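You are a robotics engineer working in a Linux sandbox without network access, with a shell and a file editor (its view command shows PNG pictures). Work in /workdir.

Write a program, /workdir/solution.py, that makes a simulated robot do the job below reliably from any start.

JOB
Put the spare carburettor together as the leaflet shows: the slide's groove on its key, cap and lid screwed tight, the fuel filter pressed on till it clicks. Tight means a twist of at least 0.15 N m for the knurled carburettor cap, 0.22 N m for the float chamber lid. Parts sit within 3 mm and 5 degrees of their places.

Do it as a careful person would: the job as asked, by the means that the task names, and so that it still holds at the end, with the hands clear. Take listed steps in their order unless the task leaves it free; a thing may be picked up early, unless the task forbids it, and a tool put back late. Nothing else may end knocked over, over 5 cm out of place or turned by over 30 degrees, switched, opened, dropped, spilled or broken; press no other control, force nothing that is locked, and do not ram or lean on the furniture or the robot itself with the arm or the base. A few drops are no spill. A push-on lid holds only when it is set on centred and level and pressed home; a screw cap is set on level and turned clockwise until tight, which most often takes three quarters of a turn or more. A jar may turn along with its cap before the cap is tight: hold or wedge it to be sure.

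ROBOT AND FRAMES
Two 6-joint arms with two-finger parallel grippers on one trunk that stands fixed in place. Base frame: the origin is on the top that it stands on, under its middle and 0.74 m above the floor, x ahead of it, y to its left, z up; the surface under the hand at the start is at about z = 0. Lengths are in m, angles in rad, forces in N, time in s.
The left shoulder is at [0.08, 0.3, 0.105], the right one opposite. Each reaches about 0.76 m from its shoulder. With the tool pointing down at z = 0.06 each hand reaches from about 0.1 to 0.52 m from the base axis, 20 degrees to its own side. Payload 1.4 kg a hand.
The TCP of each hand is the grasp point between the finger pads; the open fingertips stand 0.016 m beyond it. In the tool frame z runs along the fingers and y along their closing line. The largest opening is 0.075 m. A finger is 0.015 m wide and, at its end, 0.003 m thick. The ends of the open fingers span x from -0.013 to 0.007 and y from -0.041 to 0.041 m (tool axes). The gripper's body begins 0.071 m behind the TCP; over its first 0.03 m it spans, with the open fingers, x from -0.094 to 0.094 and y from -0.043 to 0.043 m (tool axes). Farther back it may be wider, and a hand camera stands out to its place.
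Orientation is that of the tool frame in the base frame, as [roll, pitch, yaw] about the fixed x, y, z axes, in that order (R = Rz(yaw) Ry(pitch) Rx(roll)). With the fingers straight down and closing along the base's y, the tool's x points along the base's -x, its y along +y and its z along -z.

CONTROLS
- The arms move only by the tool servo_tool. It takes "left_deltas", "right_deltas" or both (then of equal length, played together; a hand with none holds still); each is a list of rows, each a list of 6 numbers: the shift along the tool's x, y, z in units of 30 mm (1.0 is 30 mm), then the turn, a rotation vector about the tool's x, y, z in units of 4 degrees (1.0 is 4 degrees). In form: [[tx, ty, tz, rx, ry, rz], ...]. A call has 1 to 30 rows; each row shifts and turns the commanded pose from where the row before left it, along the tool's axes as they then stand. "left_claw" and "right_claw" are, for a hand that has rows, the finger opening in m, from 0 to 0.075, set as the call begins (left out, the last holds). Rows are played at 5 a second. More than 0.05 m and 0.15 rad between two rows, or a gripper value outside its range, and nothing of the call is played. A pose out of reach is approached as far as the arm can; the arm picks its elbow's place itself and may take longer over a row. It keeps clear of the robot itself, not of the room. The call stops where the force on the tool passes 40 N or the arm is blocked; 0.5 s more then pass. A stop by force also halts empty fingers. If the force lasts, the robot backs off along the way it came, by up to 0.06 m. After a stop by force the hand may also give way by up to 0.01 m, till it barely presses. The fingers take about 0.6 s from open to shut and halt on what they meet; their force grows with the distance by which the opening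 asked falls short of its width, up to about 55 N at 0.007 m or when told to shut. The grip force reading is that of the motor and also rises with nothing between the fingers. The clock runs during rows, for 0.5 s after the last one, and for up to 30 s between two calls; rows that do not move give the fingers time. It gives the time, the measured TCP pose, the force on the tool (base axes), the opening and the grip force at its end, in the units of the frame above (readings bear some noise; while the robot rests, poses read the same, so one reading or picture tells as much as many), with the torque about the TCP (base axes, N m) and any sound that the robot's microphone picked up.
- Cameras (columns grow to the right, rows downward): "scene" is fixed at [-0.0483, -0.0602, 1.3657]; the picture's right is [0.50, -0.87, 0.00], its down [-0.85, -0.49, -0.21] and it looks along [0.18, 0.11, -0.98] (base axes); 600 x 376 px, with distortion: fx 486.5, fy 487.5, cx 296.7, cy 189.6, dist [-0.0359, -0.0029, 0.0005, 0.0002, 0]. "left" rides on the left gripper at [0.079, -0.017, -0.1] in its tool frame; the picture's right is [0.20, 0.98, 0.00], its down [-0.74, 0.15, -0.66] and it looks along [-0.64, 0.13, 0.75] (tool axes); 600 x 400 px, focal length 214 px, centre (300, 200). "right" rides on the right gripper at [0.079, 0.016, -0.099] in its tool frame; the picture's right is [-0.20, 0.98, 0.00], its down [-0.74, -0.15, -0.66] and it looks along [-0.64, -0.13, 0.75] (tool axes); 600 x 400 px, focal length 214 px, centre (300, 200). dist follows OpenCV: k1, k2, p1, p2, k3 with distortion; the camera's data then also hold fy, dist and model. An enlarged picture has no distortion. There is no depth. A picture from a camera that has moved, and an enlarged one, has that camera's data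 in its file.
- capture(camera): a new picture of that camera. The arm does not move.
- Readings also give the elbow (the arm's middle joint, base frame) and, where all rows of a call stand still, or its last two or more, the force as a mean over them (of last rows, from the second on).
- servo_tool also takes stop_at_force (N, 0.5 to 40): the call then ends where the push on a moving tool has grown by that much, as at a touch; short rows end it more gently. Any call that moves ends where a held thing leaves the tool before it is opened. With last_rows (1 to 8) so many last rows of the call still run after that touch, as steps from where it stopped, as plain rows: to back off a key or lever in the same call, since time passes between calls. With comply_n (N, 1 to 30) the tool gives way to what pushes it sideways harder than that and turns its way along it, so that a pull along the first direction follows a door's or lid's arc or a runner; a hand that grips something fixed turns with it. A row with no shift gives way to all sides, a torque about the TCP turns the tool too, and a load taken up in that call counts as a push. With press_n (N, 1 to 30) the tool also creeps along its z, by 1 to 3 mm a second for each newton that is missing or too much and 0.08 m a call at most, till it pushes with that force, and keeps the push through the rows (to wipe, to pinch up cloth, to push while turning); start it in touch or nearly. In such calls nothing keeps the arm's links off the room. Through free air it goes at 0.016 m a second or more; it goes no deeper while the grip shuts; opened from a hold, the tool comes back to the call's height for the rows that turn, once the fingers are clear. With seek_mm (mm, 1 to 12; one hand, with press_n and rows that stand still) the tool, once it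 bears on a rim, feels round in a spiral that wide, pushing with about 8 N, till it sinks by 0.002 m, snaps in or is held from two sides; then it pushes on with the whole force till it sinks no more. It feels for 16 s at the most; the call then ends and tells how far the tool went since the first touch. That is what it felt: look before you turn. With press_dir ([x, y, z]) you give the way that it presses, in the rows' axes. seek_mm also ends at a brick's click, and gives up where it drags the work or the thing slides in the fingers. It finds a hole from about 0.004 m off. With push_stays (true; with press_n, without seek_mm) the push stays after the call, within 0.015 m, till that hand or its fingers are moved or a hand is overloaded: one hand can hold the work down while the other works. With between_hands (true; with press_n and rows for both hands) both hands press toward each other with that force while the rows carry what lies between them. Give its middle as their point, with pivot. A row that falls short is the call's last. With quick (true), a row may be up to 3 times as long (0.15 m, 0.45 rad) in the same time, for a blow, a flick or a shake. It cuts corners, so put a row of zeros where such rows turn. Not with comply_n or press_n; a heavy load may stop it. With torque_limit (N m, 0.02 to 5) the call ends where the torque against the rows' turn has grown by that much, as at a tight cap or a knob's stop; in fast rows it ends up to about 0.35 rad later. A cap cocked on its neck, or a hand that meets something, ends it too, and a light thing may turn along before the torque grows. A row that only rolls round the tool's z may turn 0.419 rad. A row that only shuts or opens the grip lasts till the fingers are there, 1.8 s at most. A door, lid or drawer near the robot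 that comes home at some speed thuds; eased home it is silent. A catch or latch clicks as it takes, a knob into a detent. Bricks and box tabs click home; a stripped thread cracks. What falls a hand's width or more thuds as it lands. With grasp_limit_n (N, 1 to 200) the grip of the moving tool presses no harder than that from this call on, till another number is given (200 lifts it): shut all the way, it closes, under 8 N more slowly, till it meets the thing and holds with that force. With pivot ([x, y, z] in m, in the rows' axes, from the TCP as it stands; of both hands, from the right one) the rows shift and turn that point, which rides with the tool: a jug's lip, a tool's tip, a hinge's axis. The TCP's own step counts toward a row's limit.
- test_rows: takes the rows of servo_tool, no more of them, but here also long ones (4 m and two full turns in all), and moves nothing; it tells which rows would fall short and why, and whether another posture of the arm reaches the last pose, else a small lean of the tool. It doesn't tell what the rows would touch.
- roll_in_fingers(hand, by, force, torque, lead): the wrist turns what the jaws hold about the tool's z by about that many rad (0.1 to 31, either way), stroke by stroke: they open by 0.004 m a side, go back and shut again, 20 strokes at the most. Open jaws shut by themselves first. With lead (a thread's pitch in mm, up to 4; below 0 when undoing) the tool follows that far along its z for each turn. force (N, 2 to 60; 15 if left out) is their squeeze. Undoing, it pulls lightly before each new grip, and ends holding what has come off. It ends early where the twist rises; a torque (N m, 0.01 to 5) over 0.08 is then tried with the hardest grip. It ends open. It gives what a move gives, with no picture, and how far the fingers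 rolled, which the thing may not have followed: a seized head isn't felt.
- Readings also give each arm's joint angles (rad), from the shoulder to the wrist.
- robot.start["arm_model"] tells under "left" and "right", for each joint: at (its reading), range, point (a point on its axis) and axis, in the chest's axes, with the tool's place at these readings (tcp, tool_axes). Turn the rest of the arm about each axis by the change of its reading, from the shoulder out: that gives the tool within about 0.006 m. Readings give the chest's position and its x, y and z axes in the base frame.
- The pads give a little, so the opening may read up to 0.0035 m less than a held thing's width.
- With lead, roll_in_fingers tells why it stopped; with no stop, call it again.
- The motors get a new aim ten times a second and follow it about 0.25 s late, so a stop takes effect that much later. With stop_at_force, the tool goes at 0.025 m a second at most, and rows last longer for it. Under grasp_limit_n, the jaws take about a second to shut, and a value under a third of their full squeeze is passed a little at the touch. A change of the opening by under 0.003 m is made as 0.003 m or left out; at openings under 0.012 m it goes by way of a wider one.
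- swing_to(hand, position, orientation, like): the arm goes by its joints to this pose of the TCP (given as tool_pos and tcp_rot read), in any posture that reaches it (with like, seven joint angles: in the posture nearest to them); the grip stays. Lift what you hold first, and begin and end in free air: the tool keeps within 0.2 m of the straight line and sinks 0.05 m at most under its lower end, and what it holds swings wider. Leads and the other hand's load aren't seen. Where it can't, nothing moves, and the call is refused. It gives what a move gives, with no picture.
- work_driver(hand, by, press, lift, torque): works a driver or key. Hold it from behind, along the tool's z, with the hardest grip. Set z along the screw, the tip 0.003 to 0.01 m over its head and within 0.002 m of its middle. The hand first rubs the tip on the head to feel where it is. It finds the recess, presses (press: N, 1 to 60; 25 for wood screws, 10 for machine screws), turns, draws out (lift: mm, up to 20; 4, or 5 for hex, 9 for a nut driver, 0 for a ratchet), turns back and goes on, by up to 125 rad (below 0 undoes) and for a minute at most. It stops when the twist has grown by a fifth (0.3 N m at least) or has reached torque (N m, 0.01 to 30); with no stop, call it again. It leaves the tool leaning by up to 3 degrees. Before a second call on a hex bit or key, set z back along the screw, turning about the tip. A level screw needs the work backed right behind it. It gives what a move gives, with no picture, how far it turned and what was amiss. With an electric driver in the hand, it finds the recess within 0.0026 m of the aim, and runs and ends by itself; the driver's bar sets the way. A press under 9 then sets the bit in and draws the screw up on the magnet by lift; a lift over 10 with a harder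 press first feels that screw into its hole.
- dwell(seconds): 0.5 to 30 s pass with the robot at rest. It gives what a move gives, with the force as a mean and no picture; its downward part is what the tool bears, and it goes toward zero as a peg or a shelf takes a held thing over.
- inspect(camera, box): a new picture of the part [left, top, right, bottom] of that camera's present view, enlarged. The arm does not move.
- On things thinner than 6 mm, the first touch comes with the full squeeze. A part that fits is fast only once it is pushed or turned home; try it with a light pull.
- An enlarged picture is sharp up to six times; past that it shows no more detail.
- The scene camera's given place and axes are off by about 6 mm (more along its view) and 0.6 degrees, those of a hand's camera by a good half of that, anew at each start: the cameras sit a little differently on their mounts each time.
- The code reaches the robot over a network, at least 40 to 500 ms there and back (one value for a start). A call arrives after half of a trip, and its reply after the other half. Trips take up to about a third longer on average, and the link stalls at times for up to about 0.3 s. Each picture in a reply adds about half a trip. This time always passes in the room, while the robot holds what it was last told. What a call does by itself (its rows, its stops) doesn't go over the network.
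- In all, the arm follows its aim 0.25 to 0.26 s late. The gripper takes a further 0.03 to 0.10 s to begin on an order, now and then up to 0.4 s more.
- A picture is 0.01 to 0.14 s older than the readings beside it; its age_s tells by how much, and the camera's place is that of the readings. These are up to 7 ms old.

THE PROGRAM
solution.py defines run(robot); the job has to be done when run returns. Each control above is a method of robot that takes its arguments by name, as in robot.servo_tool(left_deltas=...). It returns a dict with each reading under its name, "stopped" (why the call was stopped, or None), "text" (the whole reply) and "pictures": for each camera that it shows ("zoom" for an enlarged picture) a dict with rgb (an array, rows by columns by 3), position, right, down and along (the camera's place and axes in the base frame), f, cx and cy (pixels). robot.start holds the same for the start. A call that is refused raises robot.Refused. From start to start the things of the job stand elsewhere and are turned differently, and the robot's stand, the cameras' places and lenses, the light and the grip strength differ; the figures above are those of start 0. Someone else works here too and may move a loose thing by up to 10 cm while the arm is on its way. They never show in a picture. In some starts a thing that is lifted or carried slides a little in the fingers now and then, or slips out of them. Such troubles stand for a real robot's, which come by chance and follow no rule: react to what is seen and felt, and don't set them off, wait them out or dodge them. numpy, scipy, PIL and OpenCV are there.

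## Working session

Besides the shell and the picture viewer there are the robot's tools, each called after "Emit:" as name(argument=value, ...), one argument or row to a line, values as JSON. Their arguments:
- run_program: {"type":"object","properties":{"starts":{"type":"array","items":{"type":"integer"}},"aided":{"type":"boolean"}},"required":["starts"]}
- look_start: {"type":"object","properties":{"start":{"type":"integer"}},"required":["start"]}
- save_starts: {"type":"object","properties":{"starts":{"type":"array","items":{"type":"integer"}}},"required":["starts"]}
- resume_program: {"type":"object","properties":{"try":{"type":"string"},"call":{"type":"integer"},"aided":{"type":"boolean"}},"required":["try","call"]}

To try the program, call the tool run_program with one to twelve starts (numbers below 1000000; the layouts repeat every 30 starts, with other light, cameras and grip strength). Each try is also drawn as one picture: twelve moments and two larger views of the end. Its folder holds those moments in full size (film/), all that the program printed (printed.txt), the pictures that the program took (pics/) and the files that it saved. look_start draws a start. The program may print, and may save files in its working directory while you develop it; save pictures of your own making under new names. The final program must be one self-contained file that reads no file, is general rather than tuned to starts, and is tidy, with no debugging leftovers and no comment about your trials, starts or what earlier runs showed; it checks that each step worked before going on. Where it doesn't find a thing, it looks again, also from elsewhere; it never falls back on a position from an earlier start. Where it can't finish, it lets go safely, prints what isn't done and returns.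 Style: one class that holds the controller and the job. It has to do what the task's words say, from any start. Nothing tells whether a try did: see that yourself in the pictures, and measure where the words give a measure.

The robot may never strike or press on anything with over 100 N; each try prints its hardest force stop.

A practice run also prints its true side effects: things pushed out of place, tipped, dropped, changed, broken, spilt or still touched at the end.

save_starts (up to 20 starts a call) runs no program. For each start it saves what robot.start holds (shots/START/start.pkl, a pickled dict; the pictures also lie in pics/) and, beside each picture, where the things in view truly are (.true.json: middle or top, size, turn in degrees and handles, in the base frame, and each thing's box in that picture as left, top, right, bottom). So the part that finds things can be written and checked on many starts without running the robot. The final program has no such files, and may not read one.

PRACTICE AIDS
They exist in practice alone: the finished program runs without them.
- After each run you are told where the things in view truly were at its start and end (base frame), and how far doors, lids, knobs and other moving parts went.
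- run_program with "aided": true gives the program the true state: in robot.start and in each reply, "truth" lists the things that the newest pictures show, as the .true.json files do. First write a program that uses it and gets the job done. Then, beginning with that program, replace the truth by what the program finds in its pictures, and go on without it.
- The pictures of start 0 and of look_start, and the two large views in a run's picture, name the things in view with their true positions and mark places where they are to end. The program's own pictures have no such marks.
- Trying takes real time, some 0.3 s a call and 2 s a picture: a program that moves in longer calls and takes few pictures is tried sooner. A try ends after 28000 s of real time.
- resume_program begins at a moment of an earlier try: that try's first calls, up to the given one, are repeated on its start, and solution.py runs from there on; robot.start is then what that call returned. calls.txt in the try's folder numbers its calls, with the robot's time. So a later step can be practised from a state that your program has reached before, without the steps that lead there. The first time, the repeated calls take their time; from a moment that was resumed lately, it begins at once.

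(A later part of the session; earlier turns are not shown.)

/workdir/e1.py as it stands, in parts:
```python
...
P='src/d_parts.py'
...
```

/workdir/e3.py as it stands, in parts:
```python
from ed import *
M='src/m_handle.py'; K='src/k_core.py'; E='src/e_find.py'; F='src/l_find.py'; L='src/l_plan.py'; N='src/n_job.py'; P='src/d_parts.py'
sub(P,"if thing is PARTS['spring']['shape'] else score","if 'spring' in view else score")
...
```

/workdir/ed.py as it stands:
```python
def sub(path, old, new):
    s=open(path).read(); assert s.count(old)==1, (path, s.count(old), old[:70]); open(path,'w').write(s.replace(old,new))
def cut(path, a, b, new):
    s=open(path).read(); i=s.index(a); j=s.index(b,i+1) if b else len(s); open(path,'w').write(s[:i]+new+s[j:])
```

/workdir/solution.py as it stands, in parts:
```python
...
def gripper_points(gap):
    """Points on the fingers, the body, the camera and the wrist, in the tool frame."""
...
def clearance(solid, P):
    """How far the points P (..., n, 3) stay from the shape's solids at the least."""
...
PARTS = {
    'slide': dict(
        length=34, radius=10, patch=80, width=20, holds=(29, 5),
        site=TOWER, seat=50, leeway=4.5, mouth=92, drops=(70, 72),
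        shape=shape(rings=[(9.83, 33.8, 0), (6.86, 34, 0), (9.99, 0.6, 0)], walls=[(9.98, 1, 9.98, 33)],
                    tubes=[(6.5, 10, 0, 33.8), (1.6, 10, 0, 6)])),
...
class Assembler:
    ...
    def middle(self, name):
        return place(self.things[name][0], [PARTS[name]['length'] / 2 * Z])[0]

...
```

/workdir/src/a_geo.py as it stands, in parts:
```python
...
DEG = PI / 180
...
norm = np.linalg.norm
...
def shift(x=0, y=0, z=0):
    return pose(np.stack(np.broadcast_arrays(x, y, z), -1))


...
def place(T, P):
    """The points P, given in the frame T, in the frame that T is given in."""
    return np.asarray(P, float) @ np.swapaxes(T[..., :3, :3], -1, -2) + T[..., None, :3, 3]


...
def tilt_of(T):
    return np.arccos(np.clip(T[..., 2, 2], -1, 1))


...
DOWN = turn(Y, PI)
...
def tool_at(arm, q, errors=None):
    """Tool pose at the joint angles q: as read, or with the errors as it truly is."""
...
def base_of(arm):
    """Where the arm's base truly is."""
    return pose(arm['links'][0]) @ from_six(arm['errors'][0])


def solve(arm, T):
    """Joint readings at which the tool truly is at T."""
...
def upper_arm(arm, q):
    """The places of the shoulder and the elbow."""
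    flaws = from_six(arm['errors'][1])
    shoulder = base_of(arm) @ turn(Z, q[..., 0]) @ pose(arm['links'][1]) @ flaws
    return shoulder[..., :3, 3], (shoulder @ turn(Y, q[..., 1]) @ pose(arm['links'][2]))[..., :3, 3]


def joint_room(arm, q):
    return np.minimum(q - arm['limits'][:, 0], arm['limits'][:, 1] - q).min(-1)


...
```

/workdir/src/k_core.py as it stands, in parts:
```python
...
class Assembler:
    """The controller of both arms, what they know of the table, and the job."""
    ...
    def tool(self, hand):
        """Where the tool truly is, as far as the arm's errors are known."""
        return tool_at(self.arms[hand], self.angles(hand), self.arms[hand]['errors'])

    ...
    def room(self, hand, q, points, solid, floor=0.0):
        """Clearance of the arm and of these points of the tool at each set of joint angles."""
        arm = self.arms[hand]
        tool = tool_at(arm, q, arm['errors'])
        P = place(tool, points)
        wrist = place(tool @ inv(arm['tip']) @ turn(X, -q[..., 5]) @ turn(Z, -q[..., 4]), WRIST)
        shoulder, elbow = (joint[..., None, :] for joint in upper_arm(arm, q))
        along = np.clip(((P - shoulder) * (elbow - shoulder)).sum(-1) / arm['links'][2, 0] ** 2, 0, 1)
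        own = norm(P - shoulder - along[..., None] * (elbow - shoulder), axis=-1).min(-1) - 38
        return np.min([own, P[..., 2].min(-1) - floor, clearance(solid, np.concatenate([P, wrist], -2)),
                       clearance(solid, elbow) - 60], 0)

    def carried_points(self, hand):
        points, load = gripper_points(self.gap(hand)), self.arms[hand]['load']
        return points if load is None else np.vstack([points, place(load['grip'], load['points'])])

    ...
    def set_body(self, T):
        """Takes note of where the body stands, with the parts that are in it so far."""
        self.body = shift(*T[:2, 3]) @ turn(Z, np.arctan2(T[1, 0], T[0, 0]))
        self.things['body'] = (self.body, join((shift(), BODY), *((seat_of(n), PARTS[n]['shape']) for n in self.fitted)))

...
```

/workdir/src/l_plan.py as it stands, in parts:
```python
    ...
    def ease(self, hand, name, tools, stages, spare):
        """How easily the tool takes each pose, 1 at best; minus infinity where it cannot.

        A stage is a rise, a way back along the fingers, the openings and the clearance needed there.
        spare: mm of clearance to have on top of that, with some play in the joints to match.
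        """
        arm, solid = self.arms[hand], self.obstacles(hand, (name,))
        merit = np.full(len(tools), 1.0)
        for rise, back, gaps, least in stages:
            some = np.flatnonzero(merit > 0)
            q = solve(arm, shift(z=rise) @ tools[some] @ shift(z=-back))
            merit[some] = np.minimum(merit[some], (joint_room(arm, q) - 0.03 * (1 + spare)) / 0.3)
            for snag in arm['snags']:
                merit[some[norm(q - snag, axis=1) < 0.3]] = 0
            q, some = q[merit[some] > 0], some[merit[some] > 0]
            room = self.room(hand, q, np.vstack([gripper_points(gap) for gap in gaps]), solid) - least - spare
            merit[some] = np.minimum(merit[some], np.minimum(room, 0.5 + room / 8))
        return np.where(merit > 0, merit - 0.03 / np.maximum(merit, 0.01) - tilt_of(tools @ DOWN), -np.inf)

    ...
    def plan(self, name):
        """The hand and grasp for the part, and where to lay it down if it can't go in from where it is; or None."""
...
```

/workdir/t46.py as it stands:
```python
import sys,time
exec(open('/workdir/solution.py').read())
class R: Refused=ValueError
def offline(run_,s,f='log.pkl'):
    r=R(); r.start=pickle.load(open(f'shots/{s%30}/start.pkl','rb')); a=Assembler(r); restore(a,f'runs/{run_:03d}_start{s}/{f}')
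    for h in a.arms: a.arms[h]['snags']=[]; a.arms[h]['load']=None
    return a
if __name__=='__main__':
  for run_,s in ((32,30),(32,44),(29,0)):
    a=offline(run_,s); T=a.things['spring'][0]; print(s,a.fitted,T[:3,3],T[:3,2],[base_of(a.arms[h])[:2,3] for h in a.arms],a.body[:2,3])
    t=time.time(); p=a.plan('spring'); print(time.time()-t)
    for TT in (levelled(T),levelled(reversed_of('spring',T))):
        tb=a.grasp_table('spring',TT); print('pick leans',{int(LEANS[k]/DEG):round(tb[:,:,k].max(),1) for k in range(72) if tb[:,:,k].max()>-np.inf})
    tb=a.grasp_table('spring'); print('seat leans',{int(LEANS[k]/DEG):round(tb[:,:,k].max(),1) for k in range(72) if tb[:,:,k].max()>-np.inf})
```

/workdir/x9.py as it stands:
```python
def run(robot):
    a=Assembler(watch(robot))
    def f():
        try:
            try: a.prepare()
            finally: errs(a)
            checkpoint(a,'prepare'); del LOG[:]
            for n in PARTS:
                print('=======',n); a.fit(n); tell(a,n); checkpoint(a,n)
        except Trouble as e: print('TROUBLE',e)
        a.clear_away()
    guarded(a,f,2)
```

View /workdir/v/a.png

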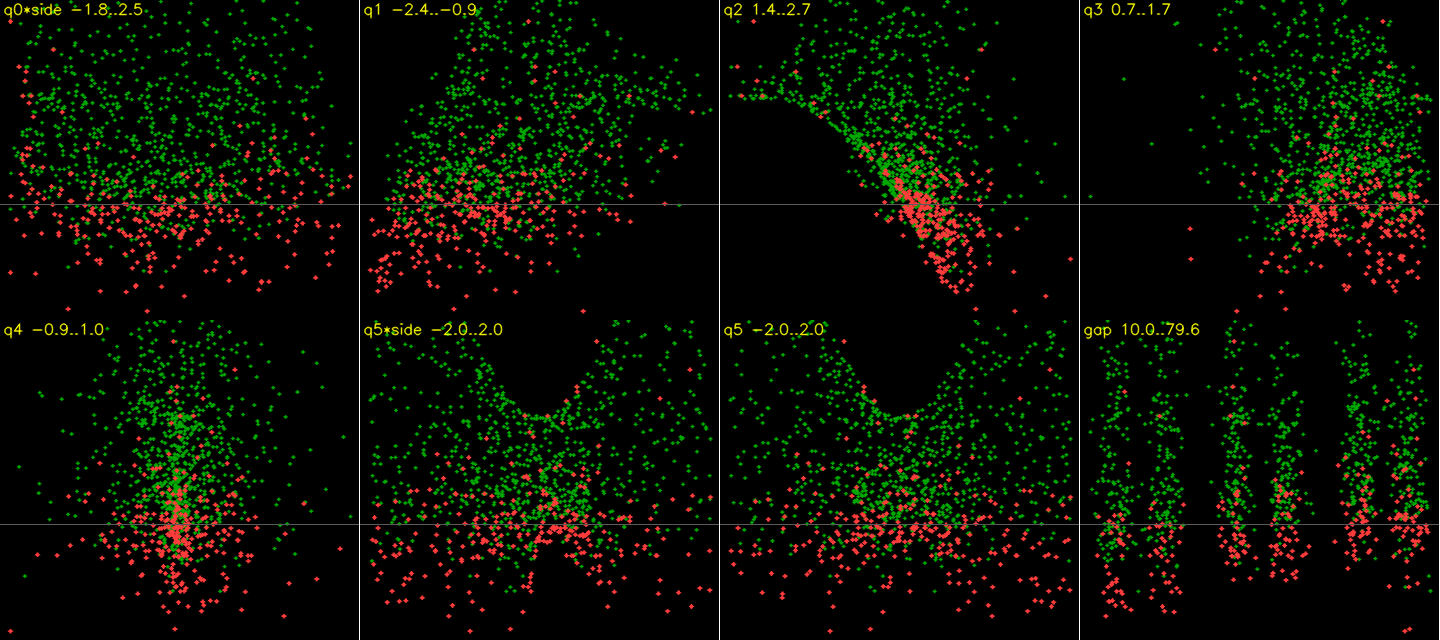

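```bash
cd /workdir && python3 - <<'E'
from ed import *
sub('src/a_geo.py','''def joint_room(arm, q):''','''def own_room(arm, q, P):
    """How far the points P stay from the arm's own base and upper arm."""
    shoulder, elbow = (joint[..., None, :] for joint in upper_arm(arm, q))
    rooms = []
    for link, radius in ((elbow - shoulder, 38), (-shoulder * Z, 50)):
        along = np.clip(((P - shoulder) * link).sum(-1) / (link * link).sum(-1), 0, 1)
        rooms.append(norm(P - shoulder - along[..., None] * link, axis=-1).min(-1) - radius)
    return np.minimum(*rooms)


def joint_room(arm, q):''')
cut('src/k_core.py',"        shoulder, elbow = (joint[..., None, :]","    def carried_points",'''        return np.min([own_room(arm, q, P), P[..., 2].min(-1) - floor, clearance(solid, np.concatenate([P, wrist], -2)),
                       clearance(solid, upper_arm(arm, q)[1][..., None, :]) - 60], 0)

''')
cut('src/l_plan.py',"            room = self.room(hand, q, np.vstack(","        return np.where(merit > 0",'''            points = np.vstack([gripper_points(gap) for gap in gaps])
            room = self.room(hand, q, points, solid) - least - spare
            own = own_room(arm, q, place(tool_at(arm, q, arm['errors']), points))
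            merit[some] = np.min([merit[some], room, 0.5 + room / 8, own / 35], 0)
''')
E
./mk.sh x9.py; cat > t52.py <<'E'
from t46 import *
Assembler.debug=lambda *a:None
def own(a,name):
    p=a.plan(name)
    if p is None: return 'NOPLAN'
    h,g,rest=p; arm=a.arms[h]; tool=a.things[name][0]@g; q=solve(arm,tool)
    return '%s %s own %.0f tilt %.0f%s'%(name,h[0],own_room(arm,q,place(tool,gripper_points(PARTS[name]['width']+16))),tilt_of(tool@DOWN)/DEG,' REST'*(rest is not None))
for run_,ss in ((29,[1,2,4,6,12,13,16]),(27,[3,5,7,8,10,14])):
  for s in ss:
    a=offline(run_,s,'after_prepare.pkl'); o=[]
    if s==12: a.things['cap']=(shift(132,190),PARTS['cap']['shape'])
    for n in PARTS:
        if min(norm(a.middle(n)[:2]-base_of(arm)[:2,3]) for arm in a.arms.values())<165: o.append(own(a,n))
        a.things.pop(n); a.fitted.append(n); a.set_body(a.body)
    print(s,o)
E
python3 t52.py; echo OLD; sed -i 's/, own \/ 35\]/, own * 35]/' solution.py; python3 t52.py; ./mk.sh x9.py
```

```text
1 ['float r own 22 tilt 10', 'lid r own 10 tilt 8']
2 ['filter l own 208 tilt 40 REST']
4 ['spring l own 32 tilt 5']
6 ['filter r own 42 tilt 25']
12 ['slide l own 22 tilt 0', 'cap l own 16 tilt 10', 'washer r own 11 tilt 0', 'lid r own 20 tilt 0']
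13 ['spring l own 23 tilt 5', 'filter r own 32 tilt 26']
16 ['lid r own 19 tilt 0']
3 []
5 ['lid r own 8 tilt 1']
7 ['lid r own 16 tilt 0']
8 []
10 []
14 []
OLD
1 ['float r own 4 tilt 10', 'lid r own 10 tilt 8']
2 ['filter l own 208 tilt 40 REST']
4 ['spring l own 17 tilt 1']
6 ['filter r own 42 tilt 25']
12 ['slide l own 22 tilt 0', 'cap l own 7 tilt 5', 'washer r own 11 tilt 0', 'lid r own 6 tilt 0']
13 ['spring l own 8 tilt 5', 'filter r own 32 tilt 26']
16 ['lid r own 6 tilt 0']
3 []
5 ['lid r own 8 tilt 1']
7 ['lid r own 9 tilt 0']
8 []
10 []
14 []
```

```bash
cd /workdir && wc -l src/*.py && cat mk.sh && cat x9.py && cat devtail.py | head -120
```

```text
  206 src/a_geo.py
  219 src/b_vis.py
  119 src/c_shapes.py
  183 src/d_parts.py
  154 src/e_find.py
  329 src/k_core.py
  101 src/l_find.py
  109 src/l_plan.py
  355 src/m_handle.py
   78 src/n_job.py
 1853 total
#!/bin/bash
cd /workdir; cat src/*.py devtail.py $1 > solution.py; python3 -c "import ast;ast.parse(open('/workdir/solution.py').read())"
def run(robot):
    a=Assembler(watch(robot))
    def f():
        try:
            try: a.prepare()
            finally: errs(a)
            checkpoint(a,'prepare'); del LOG[:]
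            for n in PARTS:
                print('=======',n); a.fit(n); tell(a,n); checkpoint(a,n)
        except Trouble as e: print('TROUBLE',e)
        a.clear_away()
    guarded(a,f,2)


# ---- development only
import pickle, time as _time
np.set_printoptions(precision=2, suppress=True, linewidth=200)
LOG=[]; CALLS=[0]; BUDGET=[1400]
def pack(view):
    return dict(jpg=cv2.imencode('.png',(view['rgb']*255+.5).astype(np.uint8))[1],**{k:v for k,v in view.items() if k not in('rgb','soft')})
def _debug(self,tag,view=None,thing=None,T=None,*rest):
    print('%5.0f #%d'%(self.state['time_s'],CALLS[0]),tag,*['%.2f'%r if isinstance(r,float) else r for r in rest])
    if view is not None:
        LOG.append(dict(tag=tag,view=pack(view),thing=thing,T=T,rest=rest,t=self.state['time_s'],truth=dict(TRUTH),body=self.body,tools={h:self.tool(h) for h in self.arms},gaps={h:self.gap(h) for h in self.arms}))
Assembler.debug=_debug
TRUTH={}
def watch(robot):
    def wrapped(f,name):
        def g(**kw):
            if CALLS[0]>BUDGET[0]: raise RuntimeError('call budget')
            r=f(**kw); CALLS[0]+=1
            if 'heard' in r['text']: print('   HEARD #%d'%CALLS[0],[l for l in r['text'].split('\n') if 'heard' in l])
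            for t in r.get('truth') or []: TRUTH[t['name']]=t
            if r.get('stopped') or 'out of reach' in r['text']: print('   !',name,r.get('stopped'),[l for l in r['text'].split('\n') if 'reach' in l])
            return r
        return g
    class R: pass
    w=R(); w.start=robot.start; w.Refused=robot.Refused
    for t in robot.start.get('truth') or []: TRUTH[t['name']]=t
    for n in('servo_tool','capture','inspect','dwell','roll_in_fingers','test_rows','swing_to'): setattr(w,n,wrapped(getattr(robot,n),n))
    return w
def dump(a):
    pickle.dump(dict(log=LOG,arms=a.arms,body=a.body,truth=TRUTH,things=a.things,extra={k:v for k,v in a.__dict__.items() if k not in('robot','state','arms','body','things','travel')}),open('log.pkl','wb'))
SHORT=dict(slide='throttle slide',needle='jet needle',spring='slide spring',cap='knurled carburettor cap',float='brass float',washer='red fibre washer',lid='float chamber lid',filter='fuel filter')
def restore(a,path):
    D=pickle.load(open(path,'rb')); a.body=D['body']; a.things=D['things']; a.__dict__.update(D['extra'])
    a.arms=D['arms']
    for h in a.arms: a.arms[h]['aim']=a.reading(h); a.arms[h].setdefault('snags',[])
def true_pose(a,n):
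    t=TRUTH[n]; c=np.array(TRUTH['spare carburettor']['centre'])*[1000,1000,0]
    return a.body@pose(np.array(t['centre'])*1000-c)@turn(Z,(t['yaw']+90)*DEG),t
def from_truth(a,only=None):
    flat=lambda T:shift(z=-T[2,3])@T
    a.things['leaflet']=(flat(true_pose(a,'carburettor leaflet')[0])@shift(-100),LEAFLET)
    for h,n in(('left','slide parts board'),('right','float parts board')): a.things[h+' board']=(flat(true_pose(a,n)[0]),BOARD); a.things[h+' stands']=(flat(true_pose(a,n)[0]),STANDS[h])
    for k,n in SHORT.items():
        if n in TRUTH and k not in a.fitted and only in(None,k):
            T,t=true_pose(a,n)
            if t['tilt']>80: T=T@turn(Z,-PI/2)@turn(Y,PI/2)
            a.things[k]=(T@shift(z=-PARTS[k]['length']/2),PARTS[k]['shape'])
    if 'needle' not in a.things and 'needle' not in a.fitted and only is None: a.things['needle']=(a.things['left board'][0]@NEEDLE_STAND,PARTS['needle']['shape'])
def tell(a,k):
    t=TRUTH.get(SHORT[k]); c=np.array(TRUTH['spare carburettor']['centre'])*[1000,1000,0]
    if t: print('   TRUE',k,np.array(t['centre'])*1000-c,'yaw',t['yaw'],'tilt',t['tilt'],t['foot_top_z'],{x:t[x] for x in t if x not in('name','centre','size','yaw','tilt','foot_top_z','box')})
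def state(a,h,tag=''):
    s=a.state; print('   %s %.0f'%(tag,s['time_s']),h,'tool',place(inv(a.body),[a.tool(h)[:3,3]])[0],'lag',(a.arms[h]['aim']-a.reading(h))[:3,3],'F',s[h+'_force'],s.get(h+'_mean force'),'T',s[h+'_wrist_torque'],'gap %.1f'%a.gap(h),s[h+'_finger_force'],[l for l in s['text'].split('\n') if 'sound' in l or 'heard' in l])
def resumed(robot,run,s):
    st=pickle.load(open(f'/workdir/shots/{s}/start.pkl','rb')); w=watch(robot); now=w.start; w.start=st
    a=Assembler(w); a.state=now; p=f'/workdir/runs/{run:03d}_start{s}/log.pkl'; restore(a,p)
    for k,v in pickle.load(open(p,'rb'))['truth'].items(): TRUTH.setdefault(k,v)
    return a

Assembler.state_line=lambda a,h,tag:state(a,h,tag)
def _soft(a,name,height):
    print('CHECK FAILED',name,height); tell(a,name); t=TRUTH.get(SHORT[name]); return False
Assembler.soft_check=_soft
def truth_search(a,name):
    h=a.active or 'left'; a.set_gap(h,0); a.park(h)
    TRUTH.pop(SHORT[name],None)
    a.robot.capture(camera='scene')
    for h in a.HANDS:
        if SHORT[name] not in TRUTH: a.view(h)
    if SHORT[name] not in TRUTH: raise Trouble('no truth for '+name)
    from_truth(a,name); print('FROM TRUTH',name); tell(a,name)
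if not hasattr(Assembler,'search'): Assembler.search=truth_search
def press_line(a,h,force,off):
    arm=a.arms[h]; q=a.angles(h); T=tool_at(arm,q); M=tool_at(arm,q+1e-4*np.eye(6))
    J=np.c_[(M[:,:3,3]-T[:3,3])/1000,to_six(M@inv(T))[:,3:]]/1e-4
    F=a.state.get(h+'_mean force') or a.state[h+'_force']
    print('   press %d'%force,'off',to_six(off)*[1,1,1,57,57,57],'F',F,'dq',((angles_of(arm,arm['aim'])-q)*1000).round(),'tau',-J@np.r_[a.state[h+'_force'],a.state[h+'_wrist_torque']])
Assembler.press_line=press_line

import sys,traceback,contextlib
def guarded(a,f,tail=6):
    with open('out.txt','w') as o, contextlib.redirect_stdout(o):
        try: f()
        except Exception: print(traceback.format_exc()[-700:])
    dump(a); L=open('out.txt').read().strip().split('\n')
    print(a.fitted,*[l[:150] for l in L[-tail:] if tail],sep='\n')
def resumed2(robot,run,s,after,call=0):
    st=pickle.load(open(f'/workdir/shots/{s}/start.pkl','rb')); w=watch(robot); now=w.start; w.start=st; CALLS[0]=call
    a=Assembler(w); a.state=now; p=f'/workdir/runs/{run:03d}_start{s}/after_{after}.pkl'; restore(a,p)
    for k,v in pickle.load(open(p,'rb'))['truth'].items(): TRUTH.setdefault(k,v)
    return a
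def checkpoint(a,n):
    print('CHECKPOINT',n,CALLS[0])
    pickle.dump(dict(log=[],arms=a.arms,body=a.body,truth=TRUTH,things=a.things,extra={k:v for k,v in a.__dict__.items() if k not in('robot','state','arms','body','things','travel')}),open(f'after_{n}.pkl','wb'))
def errs(a):
    o=[]
    for k,n in SHORT.items():
        if k in a.things and n in TRUTH:
            T=a.things[k][0]; P,t=true_pose(a,n); e=place(T,[PARTS[k]['length']/2*Z])[0]-P[:3,3]
            if norm(e)>5 or abs(tilt_of(T)/DEG-t['tilt'])>5: o.append('%s %s tilt %.0f/%.0f'%(k,e.round(),tilt_of(T)/DEG,t['tilt']))
    for k,n,dx in(('left board','slide parts board',0),('right board','float parts board',0),('leaflet','carburettor leaflet',92)):
        if k in a.things and n in TRUTH:
            e=to_six(inv(true_pose(a,n)[0])@a.things[k][0]@shift(dx))[[0,1,5]]*(1,1,57)
            if np.abs(e).max()>5: o.append('%s %s'%(k,e.round()))
    print('ERRS',CALLS[0],o)
def start_no():
    import os,re
    m=re.search(r'start(\d+)',os.getcwd())
    return int(m.group(1)) if m else None
def start_match(robot):
    for s in range(20):
        st=pickle.load(open(f'/workdir/shots/{s}/start.pkl','rb'))
        if np.allclose(st['pictures']['scene']['position'],robot.start['pictures']['scene']['position'],atol=1e-4): return s
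def quick(robot,run=27):
    """fresh start with the calibration of an earlier run on the same start"""
    s=start_match(robot); a=Assembler(watch(robot)); restore(a,f'/workdir/runs/{run:03d}_start{s}/after_prepare.pkl')
    for h in a.HANDS: a.park(h)
    return a,s
```

```bash
cd /workdir && cat src/k_core.py
```

```text
class Trouble(Exception):
    """Something that keeps the job from going on."""


class Assembler:
    """The controller of both arms, what they know of the table, and the job."""

    HANDS = {'left': 1, 'right': -1}

    def __init__(self, robot):
        self.robot, self.state = robot, robot.start
        self.arms = {}
        for hand in self.HANDS:
            arm = build_arm(robot.start['arm_model'][hand], robot.start['chest position'])
            picture = robot.start['pictures'][hand]
            camera = pose(1000 * np.array(picture['position']),
                          np.array([picture[k] for k in ('right', 'down', 'along')]).T)
            arm.update(mount=from_six(to_six(inv(self.reading(hand)) @ camera)),
                       aim=self.reading(hand), sightings=[], snags=[], load=None)
            self.arms[hand] = arm
        self.body, self.fitted, self.active, self.last_seen = None, [], None, {}
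        self.things = {'leaflet': (shift(385, 40), join((shift(0, -150), LEAFLET), (shift(0, 150), LEAFLET)))}

    # -------------------------------------------------------------- readings

    def reading(self, hand):
        return pose(1000 * np.array(self.state[hand + '_tool_pos']),
                    Rotation.from_euler('xyz', self.state[hand + '_tcp_rot']).as_matrix())

    def angles(self, hand):
        return angles_of(self.arms[hand], self.reading(hand))

    def tool(self, hand):
        """Where the tool truly is, as far as the arm's errors are known."""
        return tool_at(self.arms[hand], self.angles(hand), self.arms[hand]['errors'])

    def gap(self, hand):
        return 1000 * self.state[hand + '_finger_gap']

    def squeeze(self, hand):
        return self.state[hand + '_finger_force']

    # -------------------------------------------------------------- moving

    def play(self, hand, way, wait=1, gap=None, **options):
        """Sends the tool through the poses, given as read; False if it didn't get through."""
        arm = self.arms[hand]
        way = np.concatenate([[arm['aim']], np.reshape(way, (-1, 4, 4))])
        way = np.concatenate([way[:1]] + [steps(A, B, 45, 0.145) for A, B in chain(way)] + [way[-1:]] * wait)
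        rows = (to_six(inv(way[:-1]) @ way[1:]) / np.repeat([30, 4 * DEG], 3)).round(5).tolist()
        if gap is not None:
            options[hand + '_claw'] = float(np.clip(gap, 0, 75)) / 1000
        for first in range(0, len(rows), 30):
            self.state = self.robot.servo_tool(**{hand + '_deltas': rows[first:first + 30]}, **options)
            if 'out of reach' in self.state['text']:
                arm['snags'].append(angles_of(arm, way[-1]))
            if self.state['stopped'] or 'out of reach' in self.state['text']:
                arm['aim'] = self.reading(hand)
                return False
        arm['aim'] = way[-1]
        return True

    def follow(self, hand, way, **options):
        """Takes the tool through the true poses."""
        arm = self.arms[hand]
        return self.play(hand, tool_at(arm, solve(arm, way)), **options)

    def line(self, hand, goal, step=15.0, **options):
        """Takes the tool straight to the true pose, by that many mm a row."""
        self.arms[hand]['aim'] = self.reading(hand)
        return self.follow(hand, steps(self.tool(hand), goal, step, step / 200), **options)

    def rise(self, hand, by):
        """Lifts the tool straight up, or by the shoulder alone where another joint is at its end."""
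        if not self.line(hand, shift(z=by) @ self.tool(hand), 6, wait=2) and 'out of reach' in self.state['text']:
            way = self.angles(hand) - np.outer(np.linspace(0, by / 300, 5), np.eye(6)[1])
            self.play(hand, tool_at(self.arms[hand], way), wait=2)

    def set_gap(self, hand, gap, **options):
        self.play(hand, [], wait=4, gap=gap, **options)

    def obstacles(self, hand, without=()):
        """What this hand has to keep clear of, but the table and its own arm; the other arm is parked."""
        pieces = [item for name, item in self.things.items() if name not in without]
        pieces.append((shift(*np.mean([base_of(arm)[:2, 3] for arm in self.arms.values()], 0)), POLE))
        for other, arm in self.arms.items():
            pieces.append((shift(*base_of(arm)[:2, 3]), ARM_BASE))
            if other != hand:
                q = self.parked(other)
                P = np.vstack([place(tool_at(arm, q, arm['errors']), gripper_points(75)), *upper_arm(arm, q)])
                ways = unit(corners((-1, 0, 1), (-1, 0, 1), (-1, 0, 1)))
                pieces.append((shift(), shape(hulls=[P[(P @ ways.T).argmax(0)] + 25 * ways])))
        return join(*pieces)

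    def room(self, hand, q, points, solid, floor=0.0):
        """Clearance of the arm and of these points of the tool at each set of joint angles."""
        arm = self.arms[hand]
        tool = tool_at(arm, q, arm['errors'])
        P = place(tool, points)
        wrist = place(tool @ inv(arm['tip']) @ turn(X, -q[..., 5]) @ turn(Z, -q[..., 4]), WRIST)
        return np.min([own_room(arm, q, P), P[..., 2].min(-1) - floor, clearance(solid, np.concatenate([P, wrist], -2)),
                       clearance(solid, upper_arm(arm, q)[1][..., None, :]) - 60], 0)

    def carried_points(self, hand):
        points, load = gripper_points(self.gap(hand)), self.arms[hand]['load']
        return points if load is None else np.vstack([points, place(load['grip'], load['points'])])

    def route(self, hand, start, goal):
        """Joint angles, row by row, of a way through free air, high over the table; None if there is none."""
        arm, points, solid = self.arms[hand], self.carried_points(hand), self.obstacles(hand)
        stops = []
        for q in (start, goal):
            stops += [q + (0, *lift, 0, 0) for lift in ((-.15, 0, 0), (-.3, 0, 0), (-.5, .3, .1), (-.7, .3, .2))]
            stops += [solve(arm, move @ tool_at(arm, q, arm['errors'])) for move in shift(z=np.array([25, 60]))]
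            stops += [np.r_[q[0], self.parked(hand)[1:5], roll] for roll in (start[5], goal[5])]
        stops = np.vstack([start, goal, np.clip(stops, arm['limits'][:, 0] + 0.03, arm['limits'][:, 1] - 0.03)])
        least = np.full(len(stops), 3.0)
        least[:2] = np.minimum(3, self.room(hand, stops[:2], points, solid) - 0.5)
        costs = np.floor(norm((stops[:, None] - stops) / (.05, .05, .06, .1, .1, .13), axis=2)) + 1
        legs = {}
        while True:
            total, onward = dijkstra(costs.T, indices=1, return_predecessors=True)
            if total[0] == np.inf:
                return None
            path = [0]
            while path[-1] != 1:
                path.append(onward[path[-1]])
            fresh = [leg for leg in chain(path) if leg not in legs]
            if not fresh:
                return np.vstack([legs[leg] for leg in chain(path)])
            for i, j in fresh:
                way = legs[i, j] = np.linspace(stops[i], stops[j], int(costs[i, j]) + 1)[1:]
                room = self.room(hand, way, points, solid)
                height = place(tool_at(arm, way, arm['errors']), points)[..., 2].min(-1)
                costs[i, j] += (np.maximum(25 - room, 0) ** 2).sum() / 20 + np.maximum(65 - height, 0).sum() / 4
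                if room.min() < min(least[i], least[j]):
                    costs[i, j] = np.inf

    def travel(self, hand, goal):
        """Goes to the joint angles through free air; False if the arm doesn't get there."""
        arm = self.arms[hand]
        way = self.route(hand, self.angles(hand), goal)
        if way is None:
            self.debug('NO ROUTE')
        arm['aim'] = self.reading(hand)
        there = way is not None and self.play(hand, tool_at(arm, way), wait=2)
        if not there and 'left the tool' not in self.state['text']:
            arm['snags'].append(goal)
        return there

    def parked(self, hand):
        arm = self.arms[hand]
        return solve(arm, shift(*base_of(arm)[:2, 3]) @ turn(Z, 0.3 * self.HANDS[hand])
                     @ shift(250, 0, 200) @ turn(Y, -0.3) @ DOWN)

    def park(self, hand):
        for _ in range(3):
            if np.abs(self.angles(hand) - self.parked(hand)).max() < 0.1 or self.travel(hand, self.parked(hand)):
                return
            self.rise(hand, 20)
        raise Trouble(f'the {hand} arm finds no way back')

    def get_clear(self, hand, points):
        """Rises if these points of the tool are close to anything."""
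        for _ in range(2):
            if self.room(hand, self.angles(hand), points, self.obstacles(hand)) < 4:
                self.rise(hand, 20)

    def take_turn(self, hand, gap):
        """Parks the other arm, and sets the opening of this hand in free air."""
        self.active = hand
        self.park('right' if hand == 'left' else 'left')
        if abs(self.gap(hand) - gap) > 2:
            self.get_clear(hand, np.vstack([gripper_points(g) for g in np.linspace(self.gap(hand), gap, 9)]))
            self.set_gap(hand, gap, grasp_limit_n=200)

    def feasible(self, hand, goals, gap, least, floor=0.0, without=(), slack=0.04):
        """Joint angles for the tool poses, and which of them can be taken with that clearance."""
        q = solve(self.arms[hand], goals)
        good = joint_room(self.arms[hand], q) > slack
        good[good] = self.room(hand, q[good], gripper_points(gap), self.obstacles(hand, without), floor) > least
        return q, good

    # -------------------------------------------------------------- seeing

    def view(self, hand, points=None, margin=0.0, box=None):
        """A picture of the hand's camera, enlarged to the points if any are given."""
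        arm = self.arms[hand]
        camera = self.tool(hand) @ arm['mount']
        if points is not None:
            whole = self.robot.start['pictures'][hand]
            uv = project(dict(camera=camera, f=whole['f'], centre=np.array([300, 200])), points)
            margin *= whole['f'] / norm(points.mean(0) - camera[:3, 3])
            half = np.clip(((np.ptp(uv, axis=0) / 2 + margin) / (3, 2)).max(), 17, 100)
            half = round(half) * np.array([3, 2])
            middle = np.clip(((uv.min(0) + uv.max(0)) / 2).round(), half, (600, 400) - half)
            box = np.r_[middle - half, middle + half]
        if box is None:
            picture = self.robot.capture(camera=hand)['pictures'][hand]
        else:
            picture = self.robot.inspect(camera=hand, box=[int(b) for b in box])['pictures']['zoom']
        return make_view(picture, camera, join((self.tool(hand), gripper_cover(self.gap(hand)))))

    def find_mount(self, hand):
        """Corrects the camera's place on the hand by the fingers' outlines at three openings."""
        arm = self.arms[hand]
        views, edges = [], []
        for gap, box in ((74, (195, 135, 405, 275)), (35, (237, 140, 363, 224)), (6, (246, 140, 354, 212))):
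            self.set_gap(hand, gap)
            views.append(dict(self.view(hand, box=box), camera=arm['mount'], cover=shape()))
            edges.append(finger_edges(self.gap(hand)))
        guesses = [shift(x * 0.75, y, x * 0.65) for x, y in zip(*grid((-5, 0, 5), (-4, 0, 4)))]
        fits = [fit_edges(views, edges, T, (2, 1.5, 1, .6, .4, .3), (4, 4, 4, .004, .004, .004)) for T in guesses]
        T, score = best(fits)
        arm['mount'] = inv(T) @ arm['mount']
        return score

    def note_sighting(self, hand, seen, known):
        """Adds a sighting of a thing whose pose is known, and fits the arm's errors anew."""
        arm = self.arms[hand]
        seen = inv(self.tool(hand)) @ seen
        spread = np.repeat([0.3, 0.0014], 3) * max(1, norm(seen[:3, 3] - arm['mount'][:3, 3]) / 180) ** 2
        arm['sightings'].append((self.angles(hand), seen, known, spread))
        arm['errors'] = fit_errors(arm, arm['sightings'])

    def framed(self, hand, tools, points, border):
        """From which of the tool poses the camera has all the points in its picture."""
        Q = place(inv(tools @ self.arms[hand]['mount']), points)
        uv = Q[..., :2] / np.maximum(Q[..., 2:], 1) * self.robot.start['pictures'][hand]['f']
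        behind_fingers = uv[..., 1] > np.abs(uv[..., 0]) - 20 - border
        return ((np.abs(uv) < np.array([300, 200]) - border).all(-1) & ~behind_fingers).all(-1)

    def set_body(self, T):
        """Takes note of where the body stands, with the parts that are in it so far."""
        self.body = shift(*T[:2, 3]) @ turn(Z, np.arctan2(T[1, 0], T[0, 0]))
        self.things['body'] = (self.body, join((shift(), BODY), *((seat_of(n), PARTS[n]['shape']) for n in self.fitted)))

    def body_in(self, view, starts, near, anew):
        """The body's likeliest pose, by its colours and then by its edges, and whether that is sure.

        starts: poses to try as they are; anew: whether it may stand anywhere about the pose that is near.
        """
        pixels = plate_pixels(view, near[:3, 3])
        if pixels is not None:
            rough = [near]
            if anew:
                middle, size, angle = cv2.minAreaRect(np.float32(ground(view, pixels, 9)[:, :2]))
                yaw = angle * DEG + PI / 2 * (size[0] > size[1])
                rough = [shift(*middle) @ turn(Z, yaw + half) for half in (0, PI)]
                near = shift(*middle)
            starts = starts + [fit_edges([mask_view(view, pixels)], PLATE_RIM, T, (30, 20, 12, 8, 5, 3, 2),
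                                         (10, 10, 10, .02, .02, .1), 4)[0] for T in rough]
        fits = [fit_edges([view], BODY, start, (3, 2.5, 2, 1.5, 1, 1, .6, .5, .4)) for start in starts]
        T, score = max(fits, key=lambda fit: fit[1], default=(near, 0.0))
        self.debug('body', view, BODY, T, score, to_six(inv(near) @ T) * [1, 1, 1, 57, 57, 57], np.array([f[1] for f in fits]))
        return (T if score > 0.48 else near), score > 0.48

    def sight_body(self, hand, guess):
        """Takes the body as a landmark if it shows; gives the best guess of its pose."""
        sightings = len(self.arms[hand]['sightings'])
        view = self.view(hand, place(guess, np.vstack([PLATE, (0, 30, 94)])), 10 if sightings > 2 else 40)
        T, seen = self.body_in(view, [guess] if sightings else [], guess, self.body is None)
        if not seen:
            return T
        if self.body is None:
            self.set_body(T)
            self.things['walls'] = (self.body, WALLS)
        self.note_sighting(hand, T @ shift(z=60), self.body @ shift(z=60))
        return self.body

    def find_body(self, hand):
        """Looks for the body from high above, as it is no longer where it was."""
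        guess = self.body
        for way in (0.0, 0.0, 0.9, -0.9):
            if self.look_at(hand, guess[:3, 3] + 40 * X, 210, 130, way):
                guess, seen = self.body_in(self.view(hand, place(guess, PLATE), 60), [guess], guess, True)
                if seen:
                    return self.set_body(guess)
        raise Trouble('the carburettor body is not to be seen')

    def calibrate(self, hand):
        """Learns the arm's errors by looking at the carburettor body from many postures."""
        arm = self.arms[hand]
        guess = shift(215, 25) if self.body is None else self.body
        yaw, lean, side, back, height = grid(np.arange(-180, 180, 15) * DEG, np.arange(-20, 31, 10) * DEG,
                                             np.array([-20, 0, 20]) * DEG, (0, 30, 60), (90, 130, 170))
        tried = np.zeros((0, 6))
        while len(arm['sightings']) < 9 and len(tried) < 18:
            bearing = np.arctan2(*(guess[:3, 3] - arm['links'][0])[1::-1])
            goals = (shift(*guess[:2, 3], 40) @ turn(Z, bearing + yaw) @ turn(Y, -lean) @ turn(X, side)
                     @ shift(-back, 0, height) @ DOWN)
            fresh = len(arm['sightings']) < 3
            keep = self.framed(hand, goals, place(guess, np.vstack([PLATE, (0, 30, 75)])), 18 if fresh else 4)
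            q, good = self.feasible(hand, goals[keep], 0, 25, 90 if self.body is not None else 125, slack=0.06)
            novelty = norm((q[:, None] - tried) * (1, 2, 2, 2, 1.5, 0.7), axis=2).min(1, initial=9)
            if not arm['sightings']:
                novelty = np.minimum(novelty, 0.5) + (height / 300 - np.abs(side) - 0.3 * np.abs(yaw))[keep]
            if not good.any():
                break
            tried = np.vstack([tried, q[np.where(good, novelty, -np.inf).argmax()]])
            if self.travel(hand, tried[-1]):
                guess = self.sight_body(hand, guess)
        if len(arm['sightings']) < 4:
            raise Trouble(f'the {hand} camera does not find the carburettor body')

    def look_at(self, hand, point, reach, floor, way=0.0):
        """Takes the camera to where it has the point before the fingers, about reach mm off.

        way: how far the view should come from the side rather than from the arm's base.
        """
        yaw, lean, far = grid(np.arange(-180, 180, 15) * DEG, np.arange(-10, 46, 5) * DEG, (0.8, 1, 1.2))
        bearing = np.arctan2(*(point - self.arms[hand]['links'][0])[1::-1])
        goals = pose(point) @ turn(Z, bearing + yaw) @ turn(Y, -lean) @ shift(-5, 0, reach * far) @ DOWN
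        q, good = self.feasible(hand, goals, self.gap(hand), 15, floor)
        cost = 0.3 * np.abs(wrap(yaw - way)) + np.abs(lean) + np.abs(far - 1)
        return any(self.travel(hand, q[k]) for k in np.flatnonzero(good)[np.argsort(cost[good])][:3])

    def look_down(self, hand, point, sides=Z[None], elsewhere=False):
        """Takes the camera close over the point, as nearly in one of these directions from it as it can."""
        yaw, lean, back, height = grid(YAWS[::2], np.arange(-20, 21, 10) * DEG, (0, 20, 40, 60), (30, 50))
        goals = pose(point) @ turn(Z, yaw) @ turn(Y, lean) @ shift(back, 0, height) @ DOWN
        q, good = self.feasible(hand, goals, self.gap(hand), 8)
        good &= self.framed(hand, goals, point + corners((-20, 20), (-20, 20), (0,)), 5)
        eye = unit((goals @ self.arms[hand]['mount'])[:, :3, 3] - point)
        far = norm(q - self.angles(hand), axis=1)
        cost = np.maximum(np.arccos((eye @ sides.T).max(1)), 17 * DEG) + (np.abs(far - 1.2) / 4 if elsewhere else far / 20)
        return any(self.travel(hand, q[k]) for k in np.flatnonzero(good)[np.argsort(cost[good])][:3])
```

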